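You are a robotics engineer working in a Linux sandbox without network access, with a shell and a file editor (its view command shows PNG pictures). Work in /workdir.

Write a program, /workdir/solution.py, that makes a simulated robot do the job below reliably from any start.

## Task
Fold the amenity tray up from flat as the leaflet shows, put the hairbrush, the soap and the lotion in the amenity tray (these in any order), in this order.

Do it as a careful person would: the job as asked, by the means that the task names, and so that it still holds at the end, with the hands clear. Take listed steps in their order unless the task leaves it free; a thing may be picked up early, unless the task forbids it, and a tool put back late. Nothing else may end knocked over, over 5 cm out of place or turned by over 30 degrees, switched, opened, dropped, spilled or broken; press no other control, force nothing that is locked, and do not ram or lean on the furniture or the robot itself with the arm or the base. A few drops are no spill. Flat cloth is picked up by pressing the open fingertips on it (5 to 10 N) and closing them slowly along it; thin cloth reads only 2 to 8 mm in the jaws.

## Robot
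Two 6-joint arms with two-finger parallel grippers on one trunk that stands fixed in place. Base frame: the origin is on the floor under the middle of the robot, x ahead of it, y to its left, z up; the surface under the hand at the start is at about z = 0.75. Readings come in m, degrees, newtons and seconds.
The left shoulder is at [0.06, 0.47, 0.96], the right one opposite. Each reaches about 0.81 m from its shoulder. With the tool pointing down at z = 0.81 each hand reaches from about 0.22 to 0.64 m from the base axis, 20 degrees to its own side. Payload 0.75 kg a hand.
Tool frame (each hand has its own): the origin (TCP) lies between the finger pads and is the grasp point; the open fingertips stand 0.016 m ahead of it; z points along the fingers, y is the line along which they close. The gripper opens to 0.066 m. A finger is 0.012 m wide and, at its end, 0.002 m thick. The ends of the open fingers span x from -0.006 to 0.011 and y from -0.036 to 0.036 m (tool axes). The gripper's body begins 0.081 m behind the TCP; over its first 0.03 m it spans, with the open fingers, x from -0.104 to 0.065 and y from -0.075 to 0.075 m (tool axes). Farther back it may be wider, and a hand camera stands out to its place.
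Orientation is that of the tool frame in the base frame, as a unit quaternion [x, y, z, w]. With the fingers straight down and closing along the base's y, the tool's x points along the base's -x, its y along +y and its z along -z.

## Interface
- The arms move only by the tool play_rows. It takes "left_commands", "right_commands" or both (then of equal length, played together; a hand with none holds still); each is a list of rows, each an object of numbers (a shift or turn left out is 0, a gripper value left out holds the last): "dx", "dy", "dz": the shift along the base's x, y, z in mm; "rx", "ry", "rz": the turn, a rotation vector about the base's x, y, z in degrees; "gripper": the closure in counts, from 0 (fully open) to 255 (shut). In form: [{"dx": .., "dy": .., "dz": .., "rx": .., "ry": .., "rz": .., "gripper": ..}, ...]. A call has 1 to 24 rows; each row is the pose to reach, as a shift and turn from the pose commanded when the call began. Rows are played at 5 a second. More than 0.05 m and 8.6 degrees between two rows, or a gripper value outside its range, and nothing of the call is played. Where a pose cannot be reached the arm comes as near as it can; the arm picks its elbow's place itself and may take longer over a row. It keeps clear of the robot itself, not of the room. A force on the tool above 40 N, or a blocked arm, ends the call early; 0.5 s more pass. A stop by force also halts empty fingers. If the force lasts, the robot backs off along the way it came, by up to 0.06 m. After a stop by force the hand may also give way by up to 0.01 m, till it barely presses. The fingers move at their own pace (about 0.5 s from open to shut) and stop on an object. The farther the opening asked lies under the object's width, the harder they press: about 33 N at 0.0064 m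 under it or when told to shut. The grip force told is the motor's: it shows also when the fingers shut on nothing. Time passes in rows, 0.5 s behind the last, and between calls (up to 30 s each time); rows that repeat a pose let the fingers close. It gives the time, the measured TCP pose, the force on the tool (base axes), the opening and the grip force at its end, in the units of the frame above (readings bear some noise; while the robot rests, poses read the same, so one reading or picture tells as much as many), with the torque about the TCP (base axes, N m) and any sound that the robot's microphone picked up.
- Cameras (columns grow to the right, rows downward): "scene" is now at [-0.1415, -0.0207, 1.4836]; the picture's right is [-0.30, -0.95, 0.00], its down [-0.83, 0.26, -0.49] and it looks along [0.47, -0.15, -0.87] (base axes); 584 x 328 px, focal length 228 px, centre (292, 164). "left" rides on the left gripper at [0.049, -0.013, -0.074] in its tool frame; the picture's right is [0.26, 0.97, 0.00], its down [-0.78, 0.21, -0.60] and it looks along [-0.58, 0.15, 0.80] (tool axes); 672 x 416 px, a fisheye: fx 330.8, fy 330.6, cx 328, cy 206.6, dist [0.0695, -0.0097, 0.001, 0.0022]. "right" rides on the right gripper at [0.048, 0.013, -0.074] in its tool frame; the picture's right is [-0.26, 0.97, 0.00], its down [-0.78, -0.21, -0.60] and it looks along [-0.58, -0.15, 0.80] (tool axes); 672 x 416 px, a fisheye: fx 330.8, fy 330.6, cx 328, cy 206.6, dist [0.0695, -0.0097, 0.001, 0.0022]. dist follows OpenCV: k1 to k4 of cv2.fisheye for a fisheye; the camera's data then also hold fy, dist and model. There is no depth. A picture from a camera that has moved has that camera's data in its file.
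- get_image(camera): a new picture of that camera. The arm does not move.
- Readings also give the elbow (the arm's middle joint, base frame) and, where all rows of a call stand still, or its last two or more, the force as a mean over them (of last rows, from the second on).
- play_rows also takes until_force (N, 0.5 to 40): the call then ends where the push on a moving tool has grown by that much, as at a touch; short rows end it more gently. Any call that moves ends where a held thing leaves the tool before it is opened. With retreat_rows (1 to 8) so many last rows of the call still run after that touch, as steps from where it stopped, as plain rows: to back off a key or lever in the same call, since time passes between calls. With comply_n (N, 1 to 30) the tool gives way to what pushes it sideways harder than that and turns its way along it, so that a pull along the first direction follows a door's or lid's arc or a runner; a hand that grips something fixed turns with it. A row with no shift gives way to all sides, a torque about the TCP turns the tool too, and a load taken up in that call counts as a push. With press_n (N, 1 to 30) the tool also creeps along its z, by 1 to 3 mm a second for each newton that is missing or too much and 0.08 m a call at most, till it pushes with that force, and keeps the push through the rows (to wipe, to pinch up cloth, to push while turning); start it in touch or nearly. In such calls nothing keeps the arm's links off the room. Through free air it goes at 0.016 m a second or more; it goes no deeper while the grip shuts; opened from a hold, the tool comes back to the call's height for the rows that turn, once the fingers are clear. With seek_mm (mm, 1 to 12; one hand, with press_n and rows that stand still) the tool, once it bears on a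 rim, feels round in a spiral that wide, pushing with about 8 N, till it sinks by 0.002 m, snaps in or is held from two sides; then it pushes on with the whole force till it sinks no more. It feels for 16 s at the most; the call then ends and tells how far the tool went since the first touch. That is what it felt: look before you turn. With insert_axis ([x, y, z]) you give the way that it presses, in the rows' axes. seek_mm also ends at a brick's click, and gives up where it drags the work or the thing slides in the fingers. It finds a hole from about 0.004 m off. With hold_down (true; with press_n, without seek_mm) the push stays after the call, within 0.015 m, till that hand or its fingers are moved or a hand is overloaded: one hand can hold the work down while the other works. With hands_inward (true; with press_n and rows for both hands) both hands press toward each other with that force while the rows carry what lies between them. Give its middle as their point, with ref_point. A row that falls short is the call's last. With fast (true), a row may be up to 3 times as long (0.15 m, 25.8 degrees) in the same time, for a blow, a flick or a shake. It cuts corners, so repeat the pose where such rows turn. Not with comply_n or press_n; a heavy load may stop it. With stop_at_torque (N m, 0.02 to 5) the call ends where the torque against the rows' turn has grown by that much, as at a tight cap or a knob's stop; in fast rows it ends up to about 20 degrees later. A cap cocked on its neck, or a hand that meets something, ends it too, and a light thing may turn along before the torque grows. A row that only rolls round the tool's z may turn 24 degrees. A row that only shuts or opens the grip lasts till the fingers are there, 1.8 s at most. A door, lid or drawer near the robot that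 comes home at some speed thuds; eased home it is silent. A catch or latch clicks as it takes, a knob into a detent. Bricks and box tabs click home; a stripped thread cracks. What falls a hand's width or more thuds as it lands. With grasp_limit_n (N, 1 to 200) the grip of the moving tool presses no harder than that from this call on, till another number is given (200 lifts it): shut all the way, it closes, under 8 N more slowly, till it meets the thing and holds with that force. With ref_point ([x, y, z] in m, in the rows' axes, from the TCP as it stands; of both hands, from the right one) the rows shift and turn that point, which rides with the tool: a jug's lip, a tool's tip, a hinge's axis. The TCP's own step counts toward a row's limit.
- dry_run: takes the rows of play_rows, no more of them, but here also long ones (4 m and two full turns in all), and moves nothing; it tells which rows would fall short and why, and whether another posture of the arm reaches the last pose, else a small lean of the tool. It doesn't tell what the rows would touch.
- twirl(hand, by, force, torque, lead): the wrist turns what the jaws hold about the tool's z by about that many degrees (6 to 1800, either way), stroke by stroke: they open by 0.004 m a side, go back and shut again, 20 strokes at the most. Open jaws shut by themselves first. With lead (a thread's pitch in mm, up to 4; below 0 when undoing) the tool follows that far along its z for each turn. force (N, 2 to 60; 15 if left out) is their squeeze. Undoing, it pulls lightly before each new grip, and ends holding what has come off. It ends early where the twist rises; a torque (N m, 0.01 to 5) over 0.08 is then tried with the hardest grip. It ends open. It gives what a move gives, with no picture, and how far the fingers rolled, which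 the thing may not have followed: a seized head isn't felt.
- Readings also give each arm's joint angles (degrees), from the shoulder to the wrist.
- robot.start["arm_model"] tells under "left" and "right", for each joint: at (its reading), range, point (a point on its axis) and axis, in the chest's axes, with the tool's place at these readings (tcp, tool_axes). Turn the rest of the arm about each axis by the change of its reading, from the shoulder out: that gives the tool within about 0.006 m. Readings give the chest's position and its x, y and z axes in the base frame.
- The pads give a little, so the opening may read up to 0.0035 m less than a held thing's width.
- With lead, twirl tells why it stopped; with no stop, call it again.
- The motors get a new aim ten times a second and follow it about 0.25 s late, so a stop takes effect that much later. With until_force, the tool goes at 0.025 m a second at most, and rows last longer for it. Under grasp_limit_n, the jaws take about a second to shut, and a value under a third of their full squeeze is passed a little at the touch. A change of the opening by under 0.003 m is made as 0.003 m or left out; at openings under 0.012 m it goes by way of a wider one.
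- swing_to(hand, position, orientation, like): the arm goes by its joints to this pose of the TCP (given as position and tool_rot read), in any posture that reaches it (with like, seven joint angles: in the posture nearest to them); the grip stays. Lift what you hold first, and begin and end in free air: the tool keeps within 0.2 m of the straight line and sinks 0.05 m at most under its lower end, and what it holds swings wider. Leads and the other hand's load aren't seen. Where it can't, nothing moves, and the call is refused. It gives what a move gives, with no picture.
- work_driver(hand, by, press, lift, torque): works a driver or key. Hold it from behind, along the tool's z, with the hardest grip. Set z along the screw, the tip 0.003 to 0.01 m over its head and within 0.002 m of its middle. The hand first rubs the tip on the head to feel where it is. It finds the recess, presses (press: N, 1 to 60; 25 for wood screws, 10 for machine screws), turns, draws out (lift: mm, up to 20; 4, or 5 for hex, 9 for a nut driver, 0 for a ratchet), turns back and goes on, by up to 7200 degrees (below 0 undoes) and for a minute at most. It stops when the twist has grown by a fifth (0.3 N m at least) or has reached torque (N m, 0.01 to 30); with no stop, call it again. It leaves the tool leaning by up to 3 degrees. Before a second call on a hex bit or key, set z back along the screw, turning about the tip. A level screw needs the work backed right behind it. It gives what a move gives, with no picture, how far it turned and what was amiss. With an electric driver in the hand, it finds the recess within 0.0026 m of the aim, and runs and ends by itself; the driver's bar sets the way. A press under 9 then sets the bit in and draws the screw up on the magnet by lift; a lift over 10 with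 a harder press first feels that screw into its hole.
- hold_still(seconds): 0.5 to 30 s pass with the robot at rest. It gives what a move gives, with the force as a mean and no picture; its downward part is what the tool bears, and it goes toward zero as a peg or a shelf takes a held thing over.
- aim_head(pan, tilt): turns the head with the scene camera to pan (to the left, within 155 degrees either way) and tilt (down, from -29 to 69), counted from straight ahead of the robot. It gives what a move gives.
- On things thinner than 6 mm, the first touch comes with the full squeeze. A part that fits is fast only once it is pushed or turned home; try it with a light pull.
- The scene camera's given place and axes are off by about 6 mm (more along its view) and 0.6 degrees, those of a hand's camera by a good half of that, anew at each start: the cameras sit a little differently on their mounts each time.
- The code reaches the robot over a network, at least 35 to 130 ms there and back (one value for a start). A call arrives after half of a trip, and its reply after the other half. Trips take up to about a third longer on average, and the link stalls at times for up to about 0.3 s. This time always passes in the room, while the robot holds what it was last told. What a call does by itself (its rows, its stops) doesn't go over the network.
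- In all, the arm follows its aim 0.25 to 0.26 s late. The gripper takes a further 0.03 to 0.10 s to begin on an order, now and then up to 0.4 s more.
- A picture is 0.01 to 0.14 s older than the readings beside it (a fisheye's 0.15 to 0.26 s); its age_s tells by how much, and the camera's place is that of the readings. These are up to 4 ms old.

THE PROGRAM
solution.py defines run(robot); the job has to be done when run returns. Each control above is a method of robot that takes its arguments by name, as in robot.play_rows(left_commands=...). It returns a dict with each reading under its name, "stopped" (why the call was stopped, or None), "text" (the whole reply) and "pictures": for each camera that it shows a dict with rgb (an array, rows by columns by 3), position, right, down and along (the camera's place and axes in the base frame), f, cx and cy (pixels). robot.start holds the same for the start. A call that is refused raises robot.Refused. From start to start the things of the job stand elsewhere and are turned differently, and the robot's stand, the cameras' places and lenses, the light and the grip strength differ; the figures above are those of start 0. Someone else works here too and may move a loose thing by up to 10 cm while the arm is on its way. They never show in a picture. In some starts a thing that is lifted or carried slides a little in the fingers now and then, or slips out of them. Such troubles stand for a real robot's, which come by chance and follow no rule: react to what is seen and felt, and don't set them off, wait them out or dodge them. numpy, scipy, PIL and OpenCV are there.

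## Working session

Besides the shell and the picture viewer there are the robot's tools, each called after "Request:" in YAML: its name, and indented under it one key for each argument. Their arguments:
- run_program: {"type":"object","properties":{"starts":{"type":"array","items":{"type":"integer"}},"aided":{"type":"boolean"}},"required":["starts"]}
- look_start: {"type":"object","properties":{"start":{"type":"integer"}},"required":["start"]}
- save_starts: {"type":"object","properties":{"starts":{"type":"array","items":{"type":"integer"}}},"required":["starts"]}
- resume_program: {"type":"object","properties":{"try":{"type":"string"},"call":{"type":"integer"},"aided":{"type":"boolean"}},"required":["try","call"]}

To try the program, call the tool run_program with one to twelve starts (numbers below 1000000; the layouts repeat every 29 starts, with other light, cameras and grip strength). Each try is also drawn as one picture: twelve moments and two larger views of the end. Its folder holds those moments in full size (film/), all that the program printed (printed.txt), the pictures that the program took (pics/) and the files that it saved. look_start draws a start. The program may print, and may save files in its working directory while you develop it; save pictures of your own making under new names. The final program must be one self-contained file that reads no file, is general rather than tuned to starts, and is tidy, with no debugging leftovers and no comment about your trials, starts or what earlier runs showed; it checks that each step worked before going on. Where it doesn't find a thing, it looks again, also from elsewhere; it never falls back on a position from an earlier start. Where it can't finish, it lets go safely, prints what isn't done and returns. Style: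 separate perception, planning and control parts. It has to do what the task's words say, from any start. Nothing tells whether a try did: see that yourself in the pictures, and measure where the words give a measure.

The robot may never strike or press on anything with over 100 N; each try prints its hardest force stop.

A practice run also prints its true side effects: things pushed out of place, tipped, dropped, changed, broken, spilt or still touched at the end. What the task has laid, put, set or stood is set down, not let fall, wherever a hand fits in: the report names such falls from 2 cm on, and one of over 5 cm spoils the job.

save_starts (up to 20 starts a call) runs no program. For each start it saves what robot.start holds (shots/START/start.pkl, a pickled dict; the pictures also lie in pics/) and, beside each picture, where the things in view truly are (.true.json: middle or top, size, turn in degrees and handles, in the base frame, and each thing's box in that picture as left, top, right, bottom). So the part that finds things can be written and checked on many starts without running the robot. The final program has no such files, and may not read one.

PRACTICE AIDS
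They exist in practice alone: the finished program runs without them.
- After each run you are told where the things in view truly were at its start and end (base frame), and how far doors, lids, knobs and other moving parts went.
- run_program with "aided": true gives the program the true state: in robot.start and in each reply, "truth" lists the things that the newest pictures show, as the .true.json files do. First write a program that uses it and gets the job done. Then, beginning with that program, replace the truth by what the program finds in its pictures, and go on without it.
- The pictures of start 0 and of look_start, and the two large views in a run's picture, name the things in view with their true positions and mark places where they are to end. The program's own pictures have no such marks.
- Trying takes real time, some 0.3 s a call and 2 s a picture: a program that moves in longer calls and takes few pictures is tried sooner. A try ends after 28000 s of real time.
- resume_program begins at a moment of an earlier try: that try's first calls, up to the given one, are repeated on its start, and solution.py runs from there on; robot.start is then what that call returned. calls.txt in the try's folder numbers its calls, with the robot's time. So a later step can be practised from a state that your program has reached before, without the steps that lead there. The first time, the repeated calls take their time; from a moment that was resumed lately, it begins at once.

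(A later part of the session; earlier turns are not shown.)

```bash
cd /workdir; cat dev/p4_planning.py
```

```text
# ======================================================================================
# Planning
# ======================================================================================

class Setback(Exception):
    """A step did not go as planned, or cannot be planned."""


@dataclass
class Waypoint:
    """A pose of the fingertips, with the opening and the force that they are to exert there."""
    pose: Pose
    opening: float = None
    push: np.ndarray = field(default_factory=lambda: np.zeros(3))

    def raised(self, by):
        return Waypoint(self.pose.shifted(Z * by), self.opening)


def placed(frame, waypoints):
    return [Waypoint(frame @ w.pose, w.opening, frame.R @ w.push) for w in waypoints]


def tool_at(point, z, x):
    """The pose that has the middle between the fingertips at a point."""
    R = axes_from(z, x)
    return Pose(R, point - R[:, 0] * TIP_MIDDLE)


def leaning(toward, angle):
    """Where the fingers point when the hand leans toward a side."""
    return -Z * cosd(angle) - toward * sind(angle)


def heading(angle):
    return vec(cosd(angle), sind(angle), 0)


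def reachable(chain, waypoints, margin=8.0):
    """Whether an arm can pass through the waypoints without unwinding its wrist."""
    if not all(chain.reaches(w.pose, margin) for w in waypoints):
        return False
    return np.abs(np.diff([chain.solve(w.pose) for w in waypoints], axis=0)).max(initial=0) < 150


def clearance(waypoints, points, fingers=True):
    return min(hand_gap(w.pose, w.opening, points, fingers) for w in waypoints)


def first(options, failure):
    for option in options:
        return option
    raise Setback(failure)


class Scene:
    """What is known of the table and the things on it."""

    def __init__(self, bench, tray, items):
        self.bench, self.tray, self.items = bench, tray, {item.name: item for item in items}

    def surroundings(self, without=()):
        """Points on everything but the tray."""
        return np.vstack([self.bench.fixed, *(item.skin() for name, item in self.items.items() if name not in without)])

    def everything(self, without=()):
        return np.vstack([self.surroundings(without), self.tray.skin()])

    def room_gauge(self):
        """Gives a function that tells how much room the tray would have on the table at some poses."""
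        points = self.surroundings([item.name for item in self.items.values() if holds(self.tray, item)])
        tree = cKDTree(points[points[:, 2] < TABLE + 30, :2])
        outline = self.tray.at(Pose()).skin()[::2]
        return lambda *poses: min(tree.query(pose(outline)[:, :2], distance_upper_bound=40)[0].min(initial=40)
                                  for pose in poses)


def holds(tray, item):
    """Whether an item lies within the walls of the folded tray and low in it."""
    local = tray.pose.inverse()(np.vstack(item.solids()))
    return np.all(np.abs(local[:, :2]) < (EAR_HINGE, WALL_HINGE + 5)) and local[:, 2].min() < 12


# ---- Free flight and looking ----------------------------------------------------------

def rest_pose(chain):
    return Pose(axes_from(-Z, -X), (270, chain.shoulder.p[1], TABLE + 260))


def plan_flight(chain, start, goal, opening, obstacles):
    """Waypoints through free air: straight if that is clear, else higher or nearer to the shoulder."""
    def room(poses):
        return min(min(hand_gap(pose, opening, obstacles), hand_skin(pose, opening)[:, 2].min() - TABLE) for pose in poses)

    def withdrawn(pose, up, back):
        return pose.shifted(Z * up + back * unit((chain.shoulder.p - pose.p) * (1, 1, 0)))

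    needed = min(12.0, room([start, goal]) - 1)
    routes = [[]] + [[withdrawn(start, up, back), withdrawn(goal, up, back)]
                     for back in (0, 50, 110) for up in (30, 70, 120)] + [[withdrawn(start, 90, 50), rest_pose(chain)]]
    best = None
    for route in routes:
        stops = [start, *route, goal]
        poses = [pose for a, b in zip(stops, stops[1:]) for pose in chain.way(a, b)]
        if all(chain.reaches(pose) for pose in poses):
            gap = room(poses)
            if gap >= needed:
                return [Waypoint(pose, opening) for pose in poses]
            best = max(best or (gap, poses), (gap, poses), key=lambda pair: pair[0])
    if best is None or best[0] < min(3.0, needed - 3):
        raise Setback("there is no clear way for the hand")
    return [Waypoint(pose, opening) for pose in best[1]]


def viewpoint(chain, mount, target, distance, roll, obstacles, side=0.0, lean=5.0):
    """A pose from which a hand's camera sees the target ahead of its open fingers; None if there is none.

    The hand leans toward its shoulder as far as it has to, and by side to the left of that.
    """
    inward = unit((chain.shoulder.p - target) * (1, 1, 0))
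    sight = unit(vec(-0.56, -0.1 * np.sign(mount.p[1]), 0.82))
    for farther, angle in itertools.product((0, 50, 110), np.arange(lean, 62, 6)):
        z = turn(inward * side) @ leaning(inward, angle)
        R = axes_from(z, turn(Z * roll) @ inward)
        pose = Pose(R, target - R @ (sight * (distance + farther) + mount.p))
        steep = -(R @ sight)[2] > 0.55
        if (steep and pose.p[2] > TABLE + 85 and chain.reaches(pose, 14)
                and hand_gap(pose, FULL_OPENING, obstacles) > 22):
            return pose
    return None


def viewpoints(chain, mount, target, distance, obstacles, wishes, count):
    """The first of the wished views (roll, side, lean) that can be had."""
    poses = (viewpoint(chain, mount, target, distance, roll, obstacles, side, lean) for roll, side, lean in wishes)
    return list(itertools.islice((pose for pose in poses if pose is not None), count))


CALIBRATION_VIEWS = [(0, 0, -20), (-55, 15, 5), (-110, 0, 20), (0, 25, 5), (55, -15, 5), (110, 0, 20), (0, -25, 5),
                     (-140, 10, 30), (140, -10, 30), (-30, -10, 0), (30, 10, 0), (-80, -15, 10), (80, 15, 10)]
PAIR_VIEWS = [(-40, 0, -13), (40, 0, -13), (0, 20, -13), (0, -20, -13), (-90, 0, 0), (90, 0, 0), (-140, 0, 20), (140, 0, 20)]


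# ---- Raising a panel from the table with one hand --------------------------------------

@dataclass
class Jaw:
    """The fingers set across a crease: one is anchored behind it, the other works the panel beyond it.

    The frame lies under the crease, with y toward the panel. The hand tilts about the anchored fingertip.
    """
    frame: Pose
    flip: int
    width: float

    def at(self, anchor, tilt, span, opening=None, press=0.0, lift=0.0):
        middle = vec(0, -anchor, CARD + lift) + vec(0, cosd(tilt), sind(tilt)) * span / 2
        return Waypoint(self.frame @ tool_at(middle, leaning(-Y, tilt), self.flip * X),
                        span if opening is None else max(0.0, opening), -press * Z)

    def anchor(self, angle):
        """How far behind the crease the one finger can stand while the other clears the panel's edge."""
        return min(40.0, FULL_OPENING - 3.2 - self.width * cosd(angle) - CARD / 2 * sind(angle))

    def span(self, anchor, tilt, angle):
        """The opening at which the working finger touches the panel."""
        face = (np.linspace(0, self.width, 200)[:, None] * vec(cosd(angle), sind(angle))
                + CARD / 2 * vec(sind(angle), -cosd(angle) - 1) + (anchor, 0))
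        depth = face @ vec(-sind(tilt), cosd(tilt))
        return (face @ vec(cosd(tilt), sind(tilt)) - 0.1 * depth)[depth >= min(0, depth.max())].max()

    def profile(self, anchor, angle, tilt, most, goal):
        """Pairs of the panel's angle and the hand's tilt: the edge is levered up till the jaws can close on it."""
        pairs = [(angle, tilt)]
        depth = self.width * sind(angle - tilt) - anchor * sind(tilt)
        while angle - tilt < 38 and tilt < most:
            tilt = min(tilt + 2.5, most)
            angle = tilt + np.degrees(np.arcsin((depth + anchor * sind(tilt)) / self.width))
            pairs.append((angle, tilt))
        if angle - tilt >= 36:
            most = max(tilt, min(most, 42))
            top = goal if anchor > 32 else min(134, most + 84 + max(0, anchor - 18))
            pairs += [(a, min(most, tilt + 0.7 * (a - angle))) for a in np.linspace(angle, top, int((top - angle) / 3.5) + 2)[1:]]
        return pairs

    def stroke(self, anchor, profile, squeeze):
        """Waypoints along a profile; the anchored finger presses hardest where it would slip most easily."""
        return [self.at(anchor, tilt, span, span - max(squeeze, np.interp(angle, (110, 145), (3.5, 9))),
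                        np.interp(angle, (20, 45, 60, 115, 145), (28, 24, 21, 21, 32)))
                for angle, tilt in profile for span in [self.span(anchor, tilt, angle) - 0.5]]

    def release(self, anchor, tilt, span):
        spans = np.linspace(span, FULL_OPENING, int((FULL_OPENING - span) / 7) + 2)[1:]
        return [self.at(anchor, tilt, span + 1, press=14), self.at(anchor, tilt, min(span + 4, FULL_OPENING), press=6),
                *(self.at(anchor, tilt, s, lift=1.5) for s in spans), self.at(anchor, 0, FULL_OPENING, lift=3)]


HOVER = 75.0


def wall_jaw(tray, side, station, flip):
    return Jaw(tray.pose @ Pose.level(station, side * WALL_HINGE, 0, 90 - 90 * side), flip, WALL_WIDTH)


def flap_jaw(tray):
    return Jaw(tray.pose @ Pose.level(TOP_HINGE, 0, 0, -90), -1, FLAP_WIDTH)


def wall_station(chain, tray, side, surroundings, margin=8.0):
    """Where along a long wall, and which way round, the hand can make all its strokes; None if nowhere."""
    options = []
    for station, flip in itertools.product((0, 30, -30, 60, -60), SIDES):
        jaw = wall_jaw(tray, side, station, flip)
        keys = [jaw.at(15, -3, 66, lift=HOVER), jaw.at(15, -3, 66), jaw.at(15, 46, 58), jaw.at(40, 42, 18), jaw.at(40, 0, 66)]
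        if reachable(chain, keys, margin) and clearance(keys, surroundings) > 12 + margin / 2:
            options.append((abs(station) + abs(chain.solve(keys[0].pose)[5]) / 10, station, flip))
    return min(options)[1:] if options else None


def wall_profile(jaw, tray, side, anchor, tilt, goal):
    """The farthest stroke that keeps the hand's body off the other long wall."""
    other = tray.skin(without=[name for name in PANELS if name != ("wall", -side)])
    for most in (46, 42, 38, 35, 32, 29):
        profile = jaw.profile(anchor, tray.folds["wall", side], tilt, most, goal)
        if clearance(jaw.stroke(anchor, profile, 0), other, fingers=False) > 1.5:
            break
    return profile


def plan_drag(chain, scene):
    """The hand's place on the flat blank and the shortest shift after which both long walls can be raised."""
    tray, room, surroundings = scene.tray, scene.room_gauge(), scene.surroundings()
    needed = min(14.0, room(tray.pose) - 1)
    shifts = sorted(box_corners(np.arange(-160, 161, 20), np.arange(-160, 261, 20), [0]), key=np.linalg.norm)
    inward = unit((chain.shoulder.p - tray.pose.p) * (1, 1, 0))

    def options():
        for shift in shifts[1:]:
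            goal = tray.at(tray.pose.shifted(shift))
            if not scene.bench.carries(goal.pose) or room(*(tray.pose.shifted(shift * k / 4) for k in range(1, 5))) < needed:
                continue
            if all(wall_station(chain, goal, side, surroundings, 22) for side in SIDES):
                for lean in (0, 12, 24, 36):
                    press = Waypoint(tool_at(tray.pose.p + Z * CARD, leaning(inward, lean), inward), 60.0)
                    keys = [press.raised(HOVER), press, Waypoint(press.pose.shifted(shift), 60.0)]
                    if reachable(chain, keys, 20) and clearance(keys, surroundings) > 12:
                        yield press, shift

    return first(options(), "the blank cannot be brought within reach")


# ---- Closing the end at the tray's +x; all waypoints are in the tray's frame -------------

def ear_grip(side, angle, opening=0.0):
    up, inward = vec(0, side * cosd(89), sind(89)), vec(0, -side * sind(89), cosd(89))
    along = X * cosd(angle) + inward * sind(angle)
    point = vec(EAR_HINGE, side * WALL_HINGE, CARD / 2) + 22 * up + 31 * along
    return Waypoint(tool_at(point, side * along * sind(10) - up * cosd(10), -side * along), opening)


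def ear_swing(side, start, end):
    return [ear_grip(side, angle) for angle in np.linspace(start, end, int(abs(end - start) / 5.5) + 2)[1:]]


def astride(x, z, lean, span, squeeze=0.0, push=(0, 0), outer=False):
    """Both fingers in the tray's middle plane; x and z are those of the inner fingertip, or of the outer one."""
    middle = vec(x, 0, z) + vec(cosd(lean), 0, -sind(lean)) * (-span if outer else span) / 2
    return Waypoint(tool_at(middle, leaning(X, lean), Y), max(0.0, span - squeeze), vec(push[0], 0, push[1]))


def raising_pass():
    """The outer finger slides under the end's flap, stands it up and breaks the crease at its top."""
    def finger(x, z, lean, push=(0, 0)):
        return astride(x, z, lean, 50, push=push, outer=True)

    approach = [finger(215, 75, 55), finger(215, 10, 55)]
    slide = [finger(212, 2.5, 55), finger(190, 2.5, 55)]
    lift = [finger(OUTER_HINGE + r * cosd(a), 1.5 + r * sind(a), lean, (-1.5 * sind(a), 1.5 * cosd(a)))
            for a, r, lean in ((12, 88, 55), (28, 78, 52), (45, 71, 48), (65, 68, 42), (88, 68, 36))]
    bend = [finger(OUTER_HINGE - 19.3 * sind(a), 49.5 + 19.3 * cosd(a), 32, (-7 * cosd(a), -7 * sind(a)))
            for a in (15, 35, 55, 75, 95)]
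    leave = [finger(86, 64, 32), finger(105, 72, 35), finger(135, 66, 40), finger(160, 55, 40),
             finger(200, 70, 40), finger(200, 110, 40)]
    return approach, slide, lift, bend, leave


def rolling_pass():
    """The fingers stand astride the end wall; the inner one rolls the flap over and pinches it home."""
    approach = [astride(150, 115, 30, 46), astride(150, 84, 30, 46)]
    roll = [astride(122, 78, 30, 46), astride(84, 72, 30, 48, 0, (-2, 0)), astride(57, 57, 28, 49, 0, (-2, -2)),
            astride(55, 38, 20, 48, 0, (0, -3)), astride(60, 23, 10, 41, 1, (0, -3)), astride(68, 14, 3, 32, 1.5, (0, -1))]
    pinch = [astride(73, 11.5, 0, 27, 2), astride(75, 11.5, 0, 25, 5, (0, 1)), astride(78, 12, 0, 22, 8, (0, 2)),
             astride(83, 12, 0, 17, 9, (0, 2)), astride(88, 12, 0, 12, 12, (0, 2))]
    return approach, roll, pinch


def seating_grip(lean=0.0, opening=0.0, press=0.0):
    return Waypoint(tool_at(vec(94.5, 0, 12), leaning(X, lean), Y), opening, -press * Z)


def ridge_press(height=RIM_HEIGHT, press=0.0):
    return Waypoint(tool_at(vec(93, 0, height), -Z, -X), 56.0, -press * Z)


def end_routines():
    """Key waypoints of each unbroken stretch of work on an end."""
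    jaw = flap_jaw(Tray(Pose()))
    return [[jaw.at(10, -2, 66, lift=HOVER), jaw.at(10, -2, 66), jaw.at(10, 31, 62)],
            *([ear_grip(side, -45, 66).raised(HOVER), *(ear_grip(side, a) for a in (-45, 0, 45, 95, 125, 150))] for side in SIDES),
            sum(raising_pass(), [])[::2], sum(rolling_pass(), []) + [seating_grip(-10), seating_grip().raised(HOVER)],
            [ridge_press(), ridge_press().raised(50)]]


END_ROUTINES = end_routines()


def holding_poses(tray):
    """Where the shut fingers of the other hand can press the floor down meanwhile, the most upright first."""
    worker = np.vstack([hand_skin(w.pose, w.opening) for routine in END_ROUTINES for w in routine])
    worker, card = worker[worker[:, 0] < 60], tray.at(Pose()).skin(without=["floor"])
    found = []
    for lean, toward, x, y, roll in itertools.product(range(15, 46, 5), (180, 160, 140, 120, 200), (-46, -36, -26, -16),
                                                      (0, -20), range(0, 360, 45)):
        hold = Waypoint(tool_at(vec(x, y, CARD), leaning(heading(toward), lean), heading(toward + roll)), 0.0)
        if (hold.pose(BODY_SKIN)[:, 2].min() > 12 and hand_gap(hold.pose, 0, card) > 2.5
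                and hand_gap(hold.pose, 0, worker) > 8):
            found.append(hold)
    return found


def plan_hold(chain, frame, holds, surroundings, margin=20.0):
    for hold in holds:
        pose = frame @ hold.pose
        if chain.spare_reach(pose) > margin:
            keys = [Waypoint(pose, 0.0), Waypoint(pose.shifted(-pose.R[:, 2] * 40 + Z * 50), 0.0)]
            if reachable(chain, keys, margin / 2) and clearance(keys, surroundings) > 10:
                return keys
    return None


def workable(worker, holder, frame, holds, surroundings, margin):
    routines = [placed(frame, routine) for routine in END_ROUTINES]
    return (all(reachable(worker, routine, margin) for routine in routines)
            and plan_hold(holder, frame, holds, surroundings, 10 + margin) is not None
            and all(clearance(routine, surroundings) > 4 + margin / 2 for routine in routines))


def work_poses(worker, holder, scene):
    """Poses of the tray at which its +x end can be closed, the best first."""
    room, surroundings, holds = scene.room_gauge(), scene.surroundings(), holding_poses(scene.tray)
    grid = box_corners(np.arange(345, 540, 15), np.arange(45, 345, 15), (45, 60, 75, 90, 105))
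    for x, y, yaw in sorted(grid, key=lambda pose: np.linalg.norm((pose - (400, 130, 85)) * (1, 0.7, 1.5))):
        frame = Pose.level(x, y, TABLE, yaw)
        if (scene.bench.carries(frame.shifted(-X * 10)) and room(frame) > 16
                and workable(worker, holder, frame, holds, surroundings, 16)):
            yield frame


# ---- Carrying the tray by a long wall ----------------------------------------------------

def carrying_grips():
    return [Waypoint(tool_at(vec(station, side * WALL_HINGE, 26), leaning(X, lean), flip * X), 0.0)
            for station, lean in ((0, 0), (40, 0), (-40, 0), (35, 22), (-35, -22))
            for side, flip in itertools.product(SIDES, SIDES)]


def plan_carry(chain, scene, goals):
    """A grip in the tray's frame and the tray's poses on a clear way to one of the goals."""
    start, room, surroundings = scene.tray.pose, scene.room_gauge(), scene.surroundings()
    needed = min(12.0, room(start) - 2)
    spots = box_corners(np.arange(380, 521, 35), np.arange(100, 381, 40), [TABLE])

    def way(goal, spot, swing):
        def slide(a, b, yaw):
            return [Pose.level(*p, yaw) for p in np.linspace(a, b, int(np.linalg.norm(b - a) / 20) + 2)[1:]]

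        turning = [Pose.level(*spot, start.yaw + a) for a in np.linspace(0, swing, int(abs(swing) / 5) + 2)[1:]]
        return [start, *slide(start.p, spot, start.yaw), *turning, *slide(spot, goal.p, goal.yaw)]

    def options():
        for goal in goals:
            swing = wrap(goal.yaw - start.yaw)
            swings = [swing, swing - 360 * np.sign(swing)] if abs(swing) > 110 else [swing]
            detours = sorted([goal.p, start.p, *spots], key=lambda p: np.linalg.norm(p - start.p) + np.linalg.norm(p - goal.p))
            for spot, swing in itertools.product(detours[:24], swings):
                poses = way(goal, spot, swing)
                if room(*poses[::2]) < needed:
                    continue
                for grip in carrying_grips():
                    keys = [Waypoint(pose @ grip.pose, 30.0) for pose in [*poses[::4], goal]]
                    keys = [keys[0].raised(HOVER), *keys, keys[-1].raised(HOVER)]
                    if reachable(chain, keys) and clearance(keys, surroundings) > 10:
                        yield grip, poses

    return first(options(), "there is no clear way for the tray")
```

```bash
cd /workdir; cat dev/p5_control.py dev/aid.py dev/build.py; cat dev/p0* 2>/dev/null; cat tmp/env.py tmp/pl.py; cat last.sh pics.sh
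```

```text
# ======================================================================================
# Control
# ======================================================================================

ROW_KEYS = ("dx", "dy", "dz", "rx", "ry", "rz")
MAX_ROWS = 24
TIP_TO_TCP = Pose(p=(0, 0, -TIP_AHEAD))


class Arm:
    """One arm's state, and the commands that take it to true poses in spite of sag and friction."""

    def __init__(self, name, start):
        self.name = name
        chest = np.round(start["chest position"], 3)
        self.nominal = self.chain = Chain.from_model(start["arm_model"][name], chest)
        self.read(start)
        self.nominal_mount = self.mount = self.reported.inverse() @ reported_camera(start["pictures"][name])
        self.commanded = self.reported
        self.aim = Waypoint(self.pose, self.opening)
        self.slack = np.zeros(6)

    def read(self, reply):
        R = Rotation.from_quat(reply[self.name + "_tool_rot"]).as_matrix()
        self.reported = Pose(R, np.array(reply[self.name + "_position"]) * 1000 + TIP_AHEAD * R[:, 2])
        self.joints = self.nominal.solve(self.reported)
        self.opening = reply[self.name + "_gripper_width"] * 1000
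        self.force = np.array(reply[self.name + "_wrist_force"])

    @property
    def pose(self):
        return self.chain.pose(self.joints)

    def command_for(self, waypoint):
        """The pose to command for the next waypoint, which becomes the arm's aim."""
        joints = self.chain.solve(waypoint.pose)
        self.slack = np.clip(self.slack + (joints - self.chain.solve(self.aim.pose)) / 0.04, -1, 1)
        self.aim = waypoint
        gravity, per_newton = self.nominal.loads(joints)
        friction = (FRICTION + FRICTION_PER_NM * np.abs(gravity)) * self.slack
        return self.nominal.pose(joints - SAG_PER_NM * gravity + friction + GIVE_PER_NM * (per_newton @ waypoint.push))

    def resume_from_readings(self):
        """Estimates the commanded pose after a call that did not reach its last row."""
        self.aim = Waypoint(self.pose, self.aim.opening)
        self.commanded = self.command_for(self.aim)

    def rows_for(self, waypoints):
        origin = self.commanded @ TIP_TO_TCP
        rows = []
        for waypoint in waypoints:
            self.commanded = self.command_for(waypoint)
            row = dict(zip(ROW_KEYS, map(float, origin.step_to(self.commanded @ TIP_TO_TCP))))
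            row["gripper"] = int(round(255 * np.clip(1 - waypoint.opening / FULL_OPENING, 0, 1)))
            rows.append(row)
        return rows

    def steps_along(self, waypoints, stride):
        """Waypoints no farther apart than the stride, from the present aim on."""
        steps, last = [], self.aim
        for goal in waypoints:
            goal = replace(goal, opening=last.opening if goal.opening is None else goal.opening)
            way = last.pose.step_to(goal.pose)
            length = np.linalg.norm(way[:3]) + 1.3 * np.linalg.norm(goal.push - last.push)
            count = int(np.ceil(max(length / max(stride, 1.0), np.linalg.norm(way[3:]) / min(6.0, stride), 1)))
            for share in np.arange(1, count + 1) / count:
                steps.append(Waypoint(last.pose.nudged(way * share), last.opening + share * (goal.opening - last.opening),
                                      last.push + share * (goal.push - last.push)))
            last = goal
        return steps


class Rig:
    """The robot's arms and cameras."""

    def __init__(self, robot):
        self.robot = robot
        self.left, self.right = self.arms = [Arm(name, robot.start) for name in ("left", "right")]
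        self.reply = robot.start

    def take(self, reply):
        self.reply = reply
        for arm in self.arms:
            arm.read(reply)

    def swing(self, arm, pose):
        """Goes to a pose in free air by an absolute command, which makes the commanded pose known."""
        arm.commanded = arm.command_for(Waypoint(pose, arm.aim.opening))
        tcp = arm.commanded @ TIP_TO_TCP
        self.take(self.robot.swing_to(hand=arm.name, position=(tcp.p / 1000).tolist(),
                                      orientation=Rotation.from_matrix(tcp.R).as_quat().tolist()))

    def travel(self, arm, pose, opening=None):
        """Goes to a pose through free air, turning the wrist the way that its joints allow."""
        path = [Waypoint(step, opening) for step in arm.chain.way(arm.aim.pose, pose)]
        self.move(arm, *path, stride=30.0)

    def move(self, arm, *waypoints, stride=20.0, **options):
        self.move_together({arm: waypoints}, stride, **options)

    def move_together(self, paths, stride=20.0, **options):
        steps = {arm: arm.steps_along([w if isinstance(w, Waypoint) else Waypoint(w) for w in path], stride)
                 for arm, path in paths.items()}
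        for arm, path in steps.items():
            if not all(arm.chain.reaches(step.pose) for step in path):
                raise Setback(f"the {arm.name} arm cannot follow the path")
        length = max(map(len, steps.values()))
        steps = {arm: path + path[-1:] * (length - len(path)) for arm, path in steps.items()}
        done = 0
        while done < length:
            rows = {arm.name + "_commands": arm.rows_for(path[done:done + MAX_ROWS]) for arm, path in steps.items()}
            self.take(self.robot.play_rows(**rows, **options))
            stop = self.reply["stopped"]
            if "out of reach" in self.reply["text"]:
                raise Setback("a pose was out of reach")
            if not stop:
                done += MAX_ROWS
                continue
            for arm in steps:
                arm.commanded = arm.reported
                arm.aim = Waypoint(arm.pose, arm.aim.opening)
            row = re.search(r"row (\d+)", stop)
            if "left the tool" not in stop or not row:
                raise Setback(stop)
            done += int(row.group(1))

    def grip(self, arm, opening):
        self.move(arm, *[replace(arm.aim, opening=opening)] * 2)

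    def look(self, arm):
        picture = self.robot.get_image(camera=arm.name)["pictures"][arm.name]
        view = View(picture, arm.pose @ arm.mount)
        view.hide([arm.pose(piece) for piece in finger_pieces(arm.opening)], 3)
        return view


# ---------------- dev helpers ----------------
import pickle, base64, zlib, traceback, time
np.set_printoptions(precision=1, suppress=True, linewidth=200)
GAUGE=[Pose()];LOG=[];VIEWS=[];TRUTH={}
def say(*a): LOG.append(' '.join(f'{x:.1f}' if isinstance(x,float) else str(x) for x in a))
TN={('wall',1):'back wall',('wall',-1):'front wall'}
for _e,_n in((1,'right'),(-1,'left')):
    TN.update({('ear',_e,1):_n+' back ear',('ear',_e,-1):_n+' front ear',('outer',_e):_n+' outer wall',('top',_e):_n+' wall top',('inner',_e):_n+' inner wall'})
def true_tray(T,like=None):
    if 'amenity tray' not in T: return None
    t=T['amenity tray'];tray=Tray(Pose.level(t['centre'][0]*1000,t['centre'][1]*1000,750,t['yaw']))
    tray=tray.with_folds({k:T['amenity tray '+n]['now'] if 'amenity tray '+n in T else np.nan for k,n in TN.items()})
    A=[0j];B=[complex(*t['centre'][:2])*1000];P=Tray(Pose(),{k:np.nan_to_num(v) for k,v in tray.folds.items()}).panel_poses()
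    for k,n in TN.items():
        par=PANELS[k].parent;ok=True
        while par!='floor': ok&=np.isfinite(tray.folds[par]);par=PANELS[par].parent
        if 'amenity tray '+n in T and ok:
            A.append(complex(*P[k](PANELS[k].hinge+(Y*83.7*k[2] if k[0]=='ear' else 0))[:2]));B.append(complex(*T['amenity tray '+n]['pivot'][:2])*1000)
    A=np.array(A);B=np.array(B);a=np.angle(((B-B.mean())*np.conj(A-A.mean())).sum()+3000*np.exp(1j*np.radians(t['yaw'])));c=B.mean()-A.mean()*np.exp(1j*a)
    tray.pose=Pose.level(c.real,c.imag,750,np.degrees(a))
    if like is not None and abs(wrap(like.yaw-tray.pose.yaw))>90:
        tray=Tray(tray.pose@Pose.level(0,0,0,180),{k:tray.folds[(k[0],*[-v for v in k[1:]])] for k in CREASES})
    if like is not None: tray.pose=GAUGE[0]@tray.pose
    tray.tilt=t.get('tilt');tray.z=t['centre'][2]*1000
    return tray
def show(t):
    if t is None: return 'none'
    f=lambda *k:'%.0f'%t.folds[k]
    return f"[{t.pose.p[0]:.1f} {t.pose.p[1]:.1f} {t.pose.yaw:.1f}{' tilt %s'%t.tilt if getattr(t,'tilt',0) else ''}] W {f('wall',1)},{f('wall',-1)} "+' '.join(f"{'+' if e>0 else '-'}(e {f('ear',e,1)},{f('ear',e,-1)} o {f('outer',e)},{f('top',e)},{f('inner',e)})" for e in SIDES)
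class Spy:
    def __init__(s,robot,n=0): s.r=robot;s.start=robot.start;s.Refused=robot.Refused;s.n=n;s.note(robot.start)
    def note(s,r):
        if r.get('truth') is not None: TRUTH.clear();TRUTH.update({t['name']:t for t in r['truth']})
    def __getattr__(s,k):
        if k.startswith('__'): raise AttributeError(k)
        def f(**kw):
            s.n+=1;r=getattr(s.r,k)(**kw);s.note(r)
            extra=[l for l in r['text'].split('\n') if not l.startswith(('clock','left_','right_','chest','head','left joints','right joints','taken','every row'))]
            if extra: say(f'  #{s.n}',' | '.join(extra)[:260])
            return r
        return f
def snap(rig,cam,tag=''):
    if cam=='scene': p=rig.robot.get_image(camera='scene')['pictures']['scene'];v=View(p,reported_camera(p))
    else: v=rig.look(getattr(rig,cam))
    cv2.imwrite(f'v{rig.robot.n:04d}_{tag}.png',v.rgb[...,::-1]);return v
def status(rig,tray,tag,arm=None):
    t=true_tray(TRUTH,tray.pose);s=''
    if arm:
        inv=(t or tray).pose.inverse();s=f' tip {inv(arm.pose((3.2,0,0)))} err {inv.R@(arm.pose.p-arm.aim.pose.p)} F {inv.R@arm.force} w {arm.opening:.1f}'
    say(f'#{rig.robot.n}',tag,show(t)+s);return t
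def plain(o):
    if isinstance(o,dict): return {k:plain(v) for k,v in o.items()}
    if isinstance(o,(list,tuple)): return type(o)(plain(v) for v in o)
    if type(o).__name__ in globals() and hasattr(o,'__dict__'): return {'__c':type(o).__name__,**{k:plain(v) for k,v in vars(o).items() if k not in('robot','smooth','teal')}}
    return o
def fancy(o):
    if isinstance(o,dict):
        d={k:fancy(v) for k,v in o.items()}
        if '__c' in d:
            x=object.__new__(globals()[d.pop('__c')]);x.__dict__.update(d)
            if isinstance(x,Rig): x.arms=[x.left,x.right]
            return x
        return d
    if isinstance(o,(list,tuple)): return type(o)(fancy(v) for v in o)
    return o
def checkpoint(rig,**kw):
    rig.reply={k:v for k,v in rig.reply.items() if k!='pictures'}
    pickle.dump(plain(dict(rig=rig,n=rig.robot.n,G=GAUGE[0],**kw)),open(f'cp{rig.robot.n}.pkl','wb'));say('checkpoint',rig.robot.n)
def restore(robot):
    d=fancy(pickle.loads(zlib.decompress(base64.b64decode(STATE))));robot.n=d['n'];d['rig'].robot=robot;GAUGE[0]=d.get('G',GAUGE[0]);return d
def run(robot):
    try: experiment(Spy(robot))
    except Exception: say(traceback.format_exc()[-900:])
    open('log.txt','w').write('\n'.join(LOG)+'\n')
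    if VIEWS: pickle.dump(VIEWS,open('views.pkl','wb'))
def gauge(tray):
    GAUGE[0]=Pose();GAUGE[0]=tray.pose@true_tray(TRUTH,tray.pose).pose.inverse()
def aided_calibration(rig,tray):
    S=[];FF={}
    for arm,s in((rig.left,1),(rig.right,-1)):
        rig.swing(arm,Pose(axes_from(-Z,-X),(290,330*s,990)))
    for arm,s in((rig.left,1),(rig.right,-1)):
        out=unit((tray.pose.p-arm.chain.shoulder.p)*(1,1,0));V=[]
        for roll,lean,side,d in((0,5,0,260),(-60,20,15,240),(-110,30,0,270),(0,15,25,230),(60,20,-15,240),(110,30,0,270)):
            for extra in range(0,30,3):
                R=axes_from(-Z+out*np.tan(np.radians(lean+extra))+np.cross(Z,out)*np.tan(np.radians(side)),turn(Z*roll)@-out)
                p=Pose(R,tray.pose.p-R@unit(vec(-0.35,0.13*s,0.9))*d-R@arm.mount.p)
                if arm.chain.spare_reach(p)>20:break
            rig.travel(arm,p);v=rig.look(arm);V.append(v);o=locate_camera(v,tray)
            if o: S.append(Sighting(arm.name,arm.joints,0,tray.pose,*o))
            else: say('no fit',arm.name,roll)
        FF[arm.name]=locate_mount(V,arm.mount,arm.opening)
        rig.travel(arm,Pose(axes_from(-Z,-X),(290,250*s,950)))
    t=time.time();ch,mo,lies=calibrate({a.name:a.nominal for a in rig.arms},{a.name:a.nominal_mount for a in rig.arms},FF,S)
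    say('calib',time.time()-t,'tray err',tray.pose.step_to(lies[0]))
    for a in rig.arms:
        a.chain,a.mount=ch[a.name],mo[a.name];a.aim=replace(a.aim,pose=a.pose);say(a.name,a.chain.zero-a.nominal.zero,a.nominal_mount.step_to(a.mount),a.nominal_mount.step_to(FF[a.name][0]))
    return Tray(lies[0])
def tool(T,point,z,x,at=(3.2,0,0)):
    R=axes_from(np.array(z,float),np.array(x,float));return T@Pose(R,point-R@np.array(at,float))
def leanz(*pairs): return unit(-Z-sum(np.array(d,float)*np.tan(np.radians(a)) for d,a in pairs))
import sys,glob,base64,zlib
src=''.join(open(f).read() for f in sorted(glob.glob('/workdir/dev/p[0-9]*.py')))
if len(sys.argv)>1:
    src+=open('/workdir/dev/aid.py').read()+''.join(open(f'/workdir/dev/{e}.py').read() for e in sys.argv[1].split(','))
    if len(sys.argv)>2: src+='\nSTATE=%r\n'%base64.b64encode(zlib.compress(open(sys.argv[2],'rb').read()))
src=src.rstrip()+'\n'
compile(src,'solution.py','exec');open('/workdir/solution.py','w').write(src)
import sys,glob,pickle,json,time
exec(''.join(open(f).read() for f in sorted(glob.glob('/workdir/dev/p[0-9]*.py')))+open('/workdir/dev/aid.py').read())
def load_cp(f): return fancy(pickle.load(open(f,'rb')))
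def start(s): return pickle.load(open(f'/workdir/shots/{s}/start.pkl','rb'))
def truth(s):
    T={}
    for f in glob.glob(f'/workdir/shots/{s}/pics/*.true.json'):
        d=json.load(open(f));d=d if isinstance(d,list) else d.get('things',d)
        for t in d: T[t['name']]=t
    return T
def montage(ims,cols,scale=1):
    h=max(i.shape[0] for i in ims);w=max(i.shape[1] for i in ims);ims=[cv2.copyMakeBorder(np.ascontiguousarray(i),0,h-i.shape[0],0,w-i.shape[1],0) for i in ims]
    while len(ims)%cols: ims.append(ims[0]*0)
    cv2.imwrite('/workdir/tmp/m.png',cv2.resize(np.vstack([np.hstack(ims[i:i+cols]) for i in range(0,len(ims),cols)])[...,::-1],None,fx=scale,fy=scale,interpolation=cv2.INTER_AREA if scale<1 else cv2.INTER_CUBIC))
def outline(v,things,im=None,col=(255,0,0)):
    im=v.rgb.copy() if im is None else im
    for t in things:
        m=v.paint(np.zeros_like(v.hidden),t.solids());im[(m-cv2.erode(m,np.ones((3,3),np.uint8)))>0]=col
    return im
exec(open('/workdir/tmp/env.py').read())
def scene_of(s):
    st=start(s);T=truth(s);L,R=Arm('left',st),Arm('right',st)
    import os
    f=f'/workdir/runs/055_start{s}/views.pkl'
    tray=Tray(Pose.level(*np.array(T['amenity tray']['centre'][:2])*1000,TABLE,T['amenity tray']['yaw']))
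    items=[it.at(Pose.level(*np.array(T[it.name]['centre'])*1000,T[it.name]['yaw'])) for it in ITEMS]
    p=st['pictures']['scene'];v=View(p,reported_camera(p));b=Bench(v,tray,items)
    x0=b.front if b.front>240 else 205
    lf=T.get('folding leaflet');lx,ly=(lf['centre'][0]*1000-96,lf['centre'][1]*1000+215) if lf else (x0+235,-10 if T['soap']['centre'][1]>-0.25 else -90)
    b.fixed=np.vstack([box_skin(vec(lx,ly-430,750),vec(lx+200,ly,1020),14),box_skin(vec(x0+400,130,750),vec(x0+560,460,880),14),box_corners([PLATFORM_FRONT],np.arange(-560,561,12),np.arange(TABLE,PLATFORM_TOP,12)),Bench.board_under(items)])
    return L,R,Scene(b,tray,items)
f=lambda p:'(%.0f %.0f %.0f)'%(p.p[0],p.p[1],p.yaw)
if __name__=='__main__':
  for s in map(int,sys.argv[1:]):
    L,R,sc=scene_of(s);t0=time.time();txt=f'{s} x0 {sc.bench.front:.0f} {f(sc.tray.pose)}'
    try:
        st=[wall_station(L.chain,sc.tray,k,sc.surroundings()) for k in SIDES]
        if not all(st):
            pr,sh=plan_drag(L.chain,sc);txt+=f' drag {sh[:2]}';sc.tray=sc.tray.at(sc.tray.pose.shifted(sh))
        else: txt+=f' st {st}'
        sc.tray=sc.tray.with_folds({('wall',k):89 for k in SIDES})
        for end in (0,1):
            if end==0 and abs(wrap(sc.tray.pose.yaw-80))>90: sc.tray=sc.tray.reversed()
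            g,path=plan_carry(L.chain,sc,work_poses(L.chain,R.chain,sc));sc.tray=sc.tray.at(path[-1]);H=holding_poses(sc.tray);h=plan_hold(R.chain,path[-1],H,sc.surroundings())[0].pose;hl=path[-1].inverse()@h
            txt+=f' | {f(path[-1])} n{len(path)} gx{g.pose.p[0]:.0f} H{len(H)} lean {np.degrees(np.arccos(-h.R[2,2])):.0f} at {hl.p[:2]} to {bearing(-hl.R[0,2],-hl.R[1,2]):.0f}'
            sc.tray=sc.tray.with_folds({**end_folds(1,90,90,90),('ear',1,1):90,('ear',1,-1):90}).reversed()
    except Setback as e: txt+=' FAIL '+str(e)
    print(txt,'%.0fs'%(time.time()-t0),flush=True)
#!/bin/bash
d=$(ls -d /workdir/runs/* | tail -1); echo $d; cat $d/log.txt
#!/bin/bash
# pics.sh [cols scale glob dir]
d=${4:-$(ls -d /workdir/runs/* | tail -1)}; python3 /workdir/tmp/mont.py /workdir/tmp/m.png ${1:-3} ${2:-0.7} $(eval ls $d/${3:-v*.png})
```

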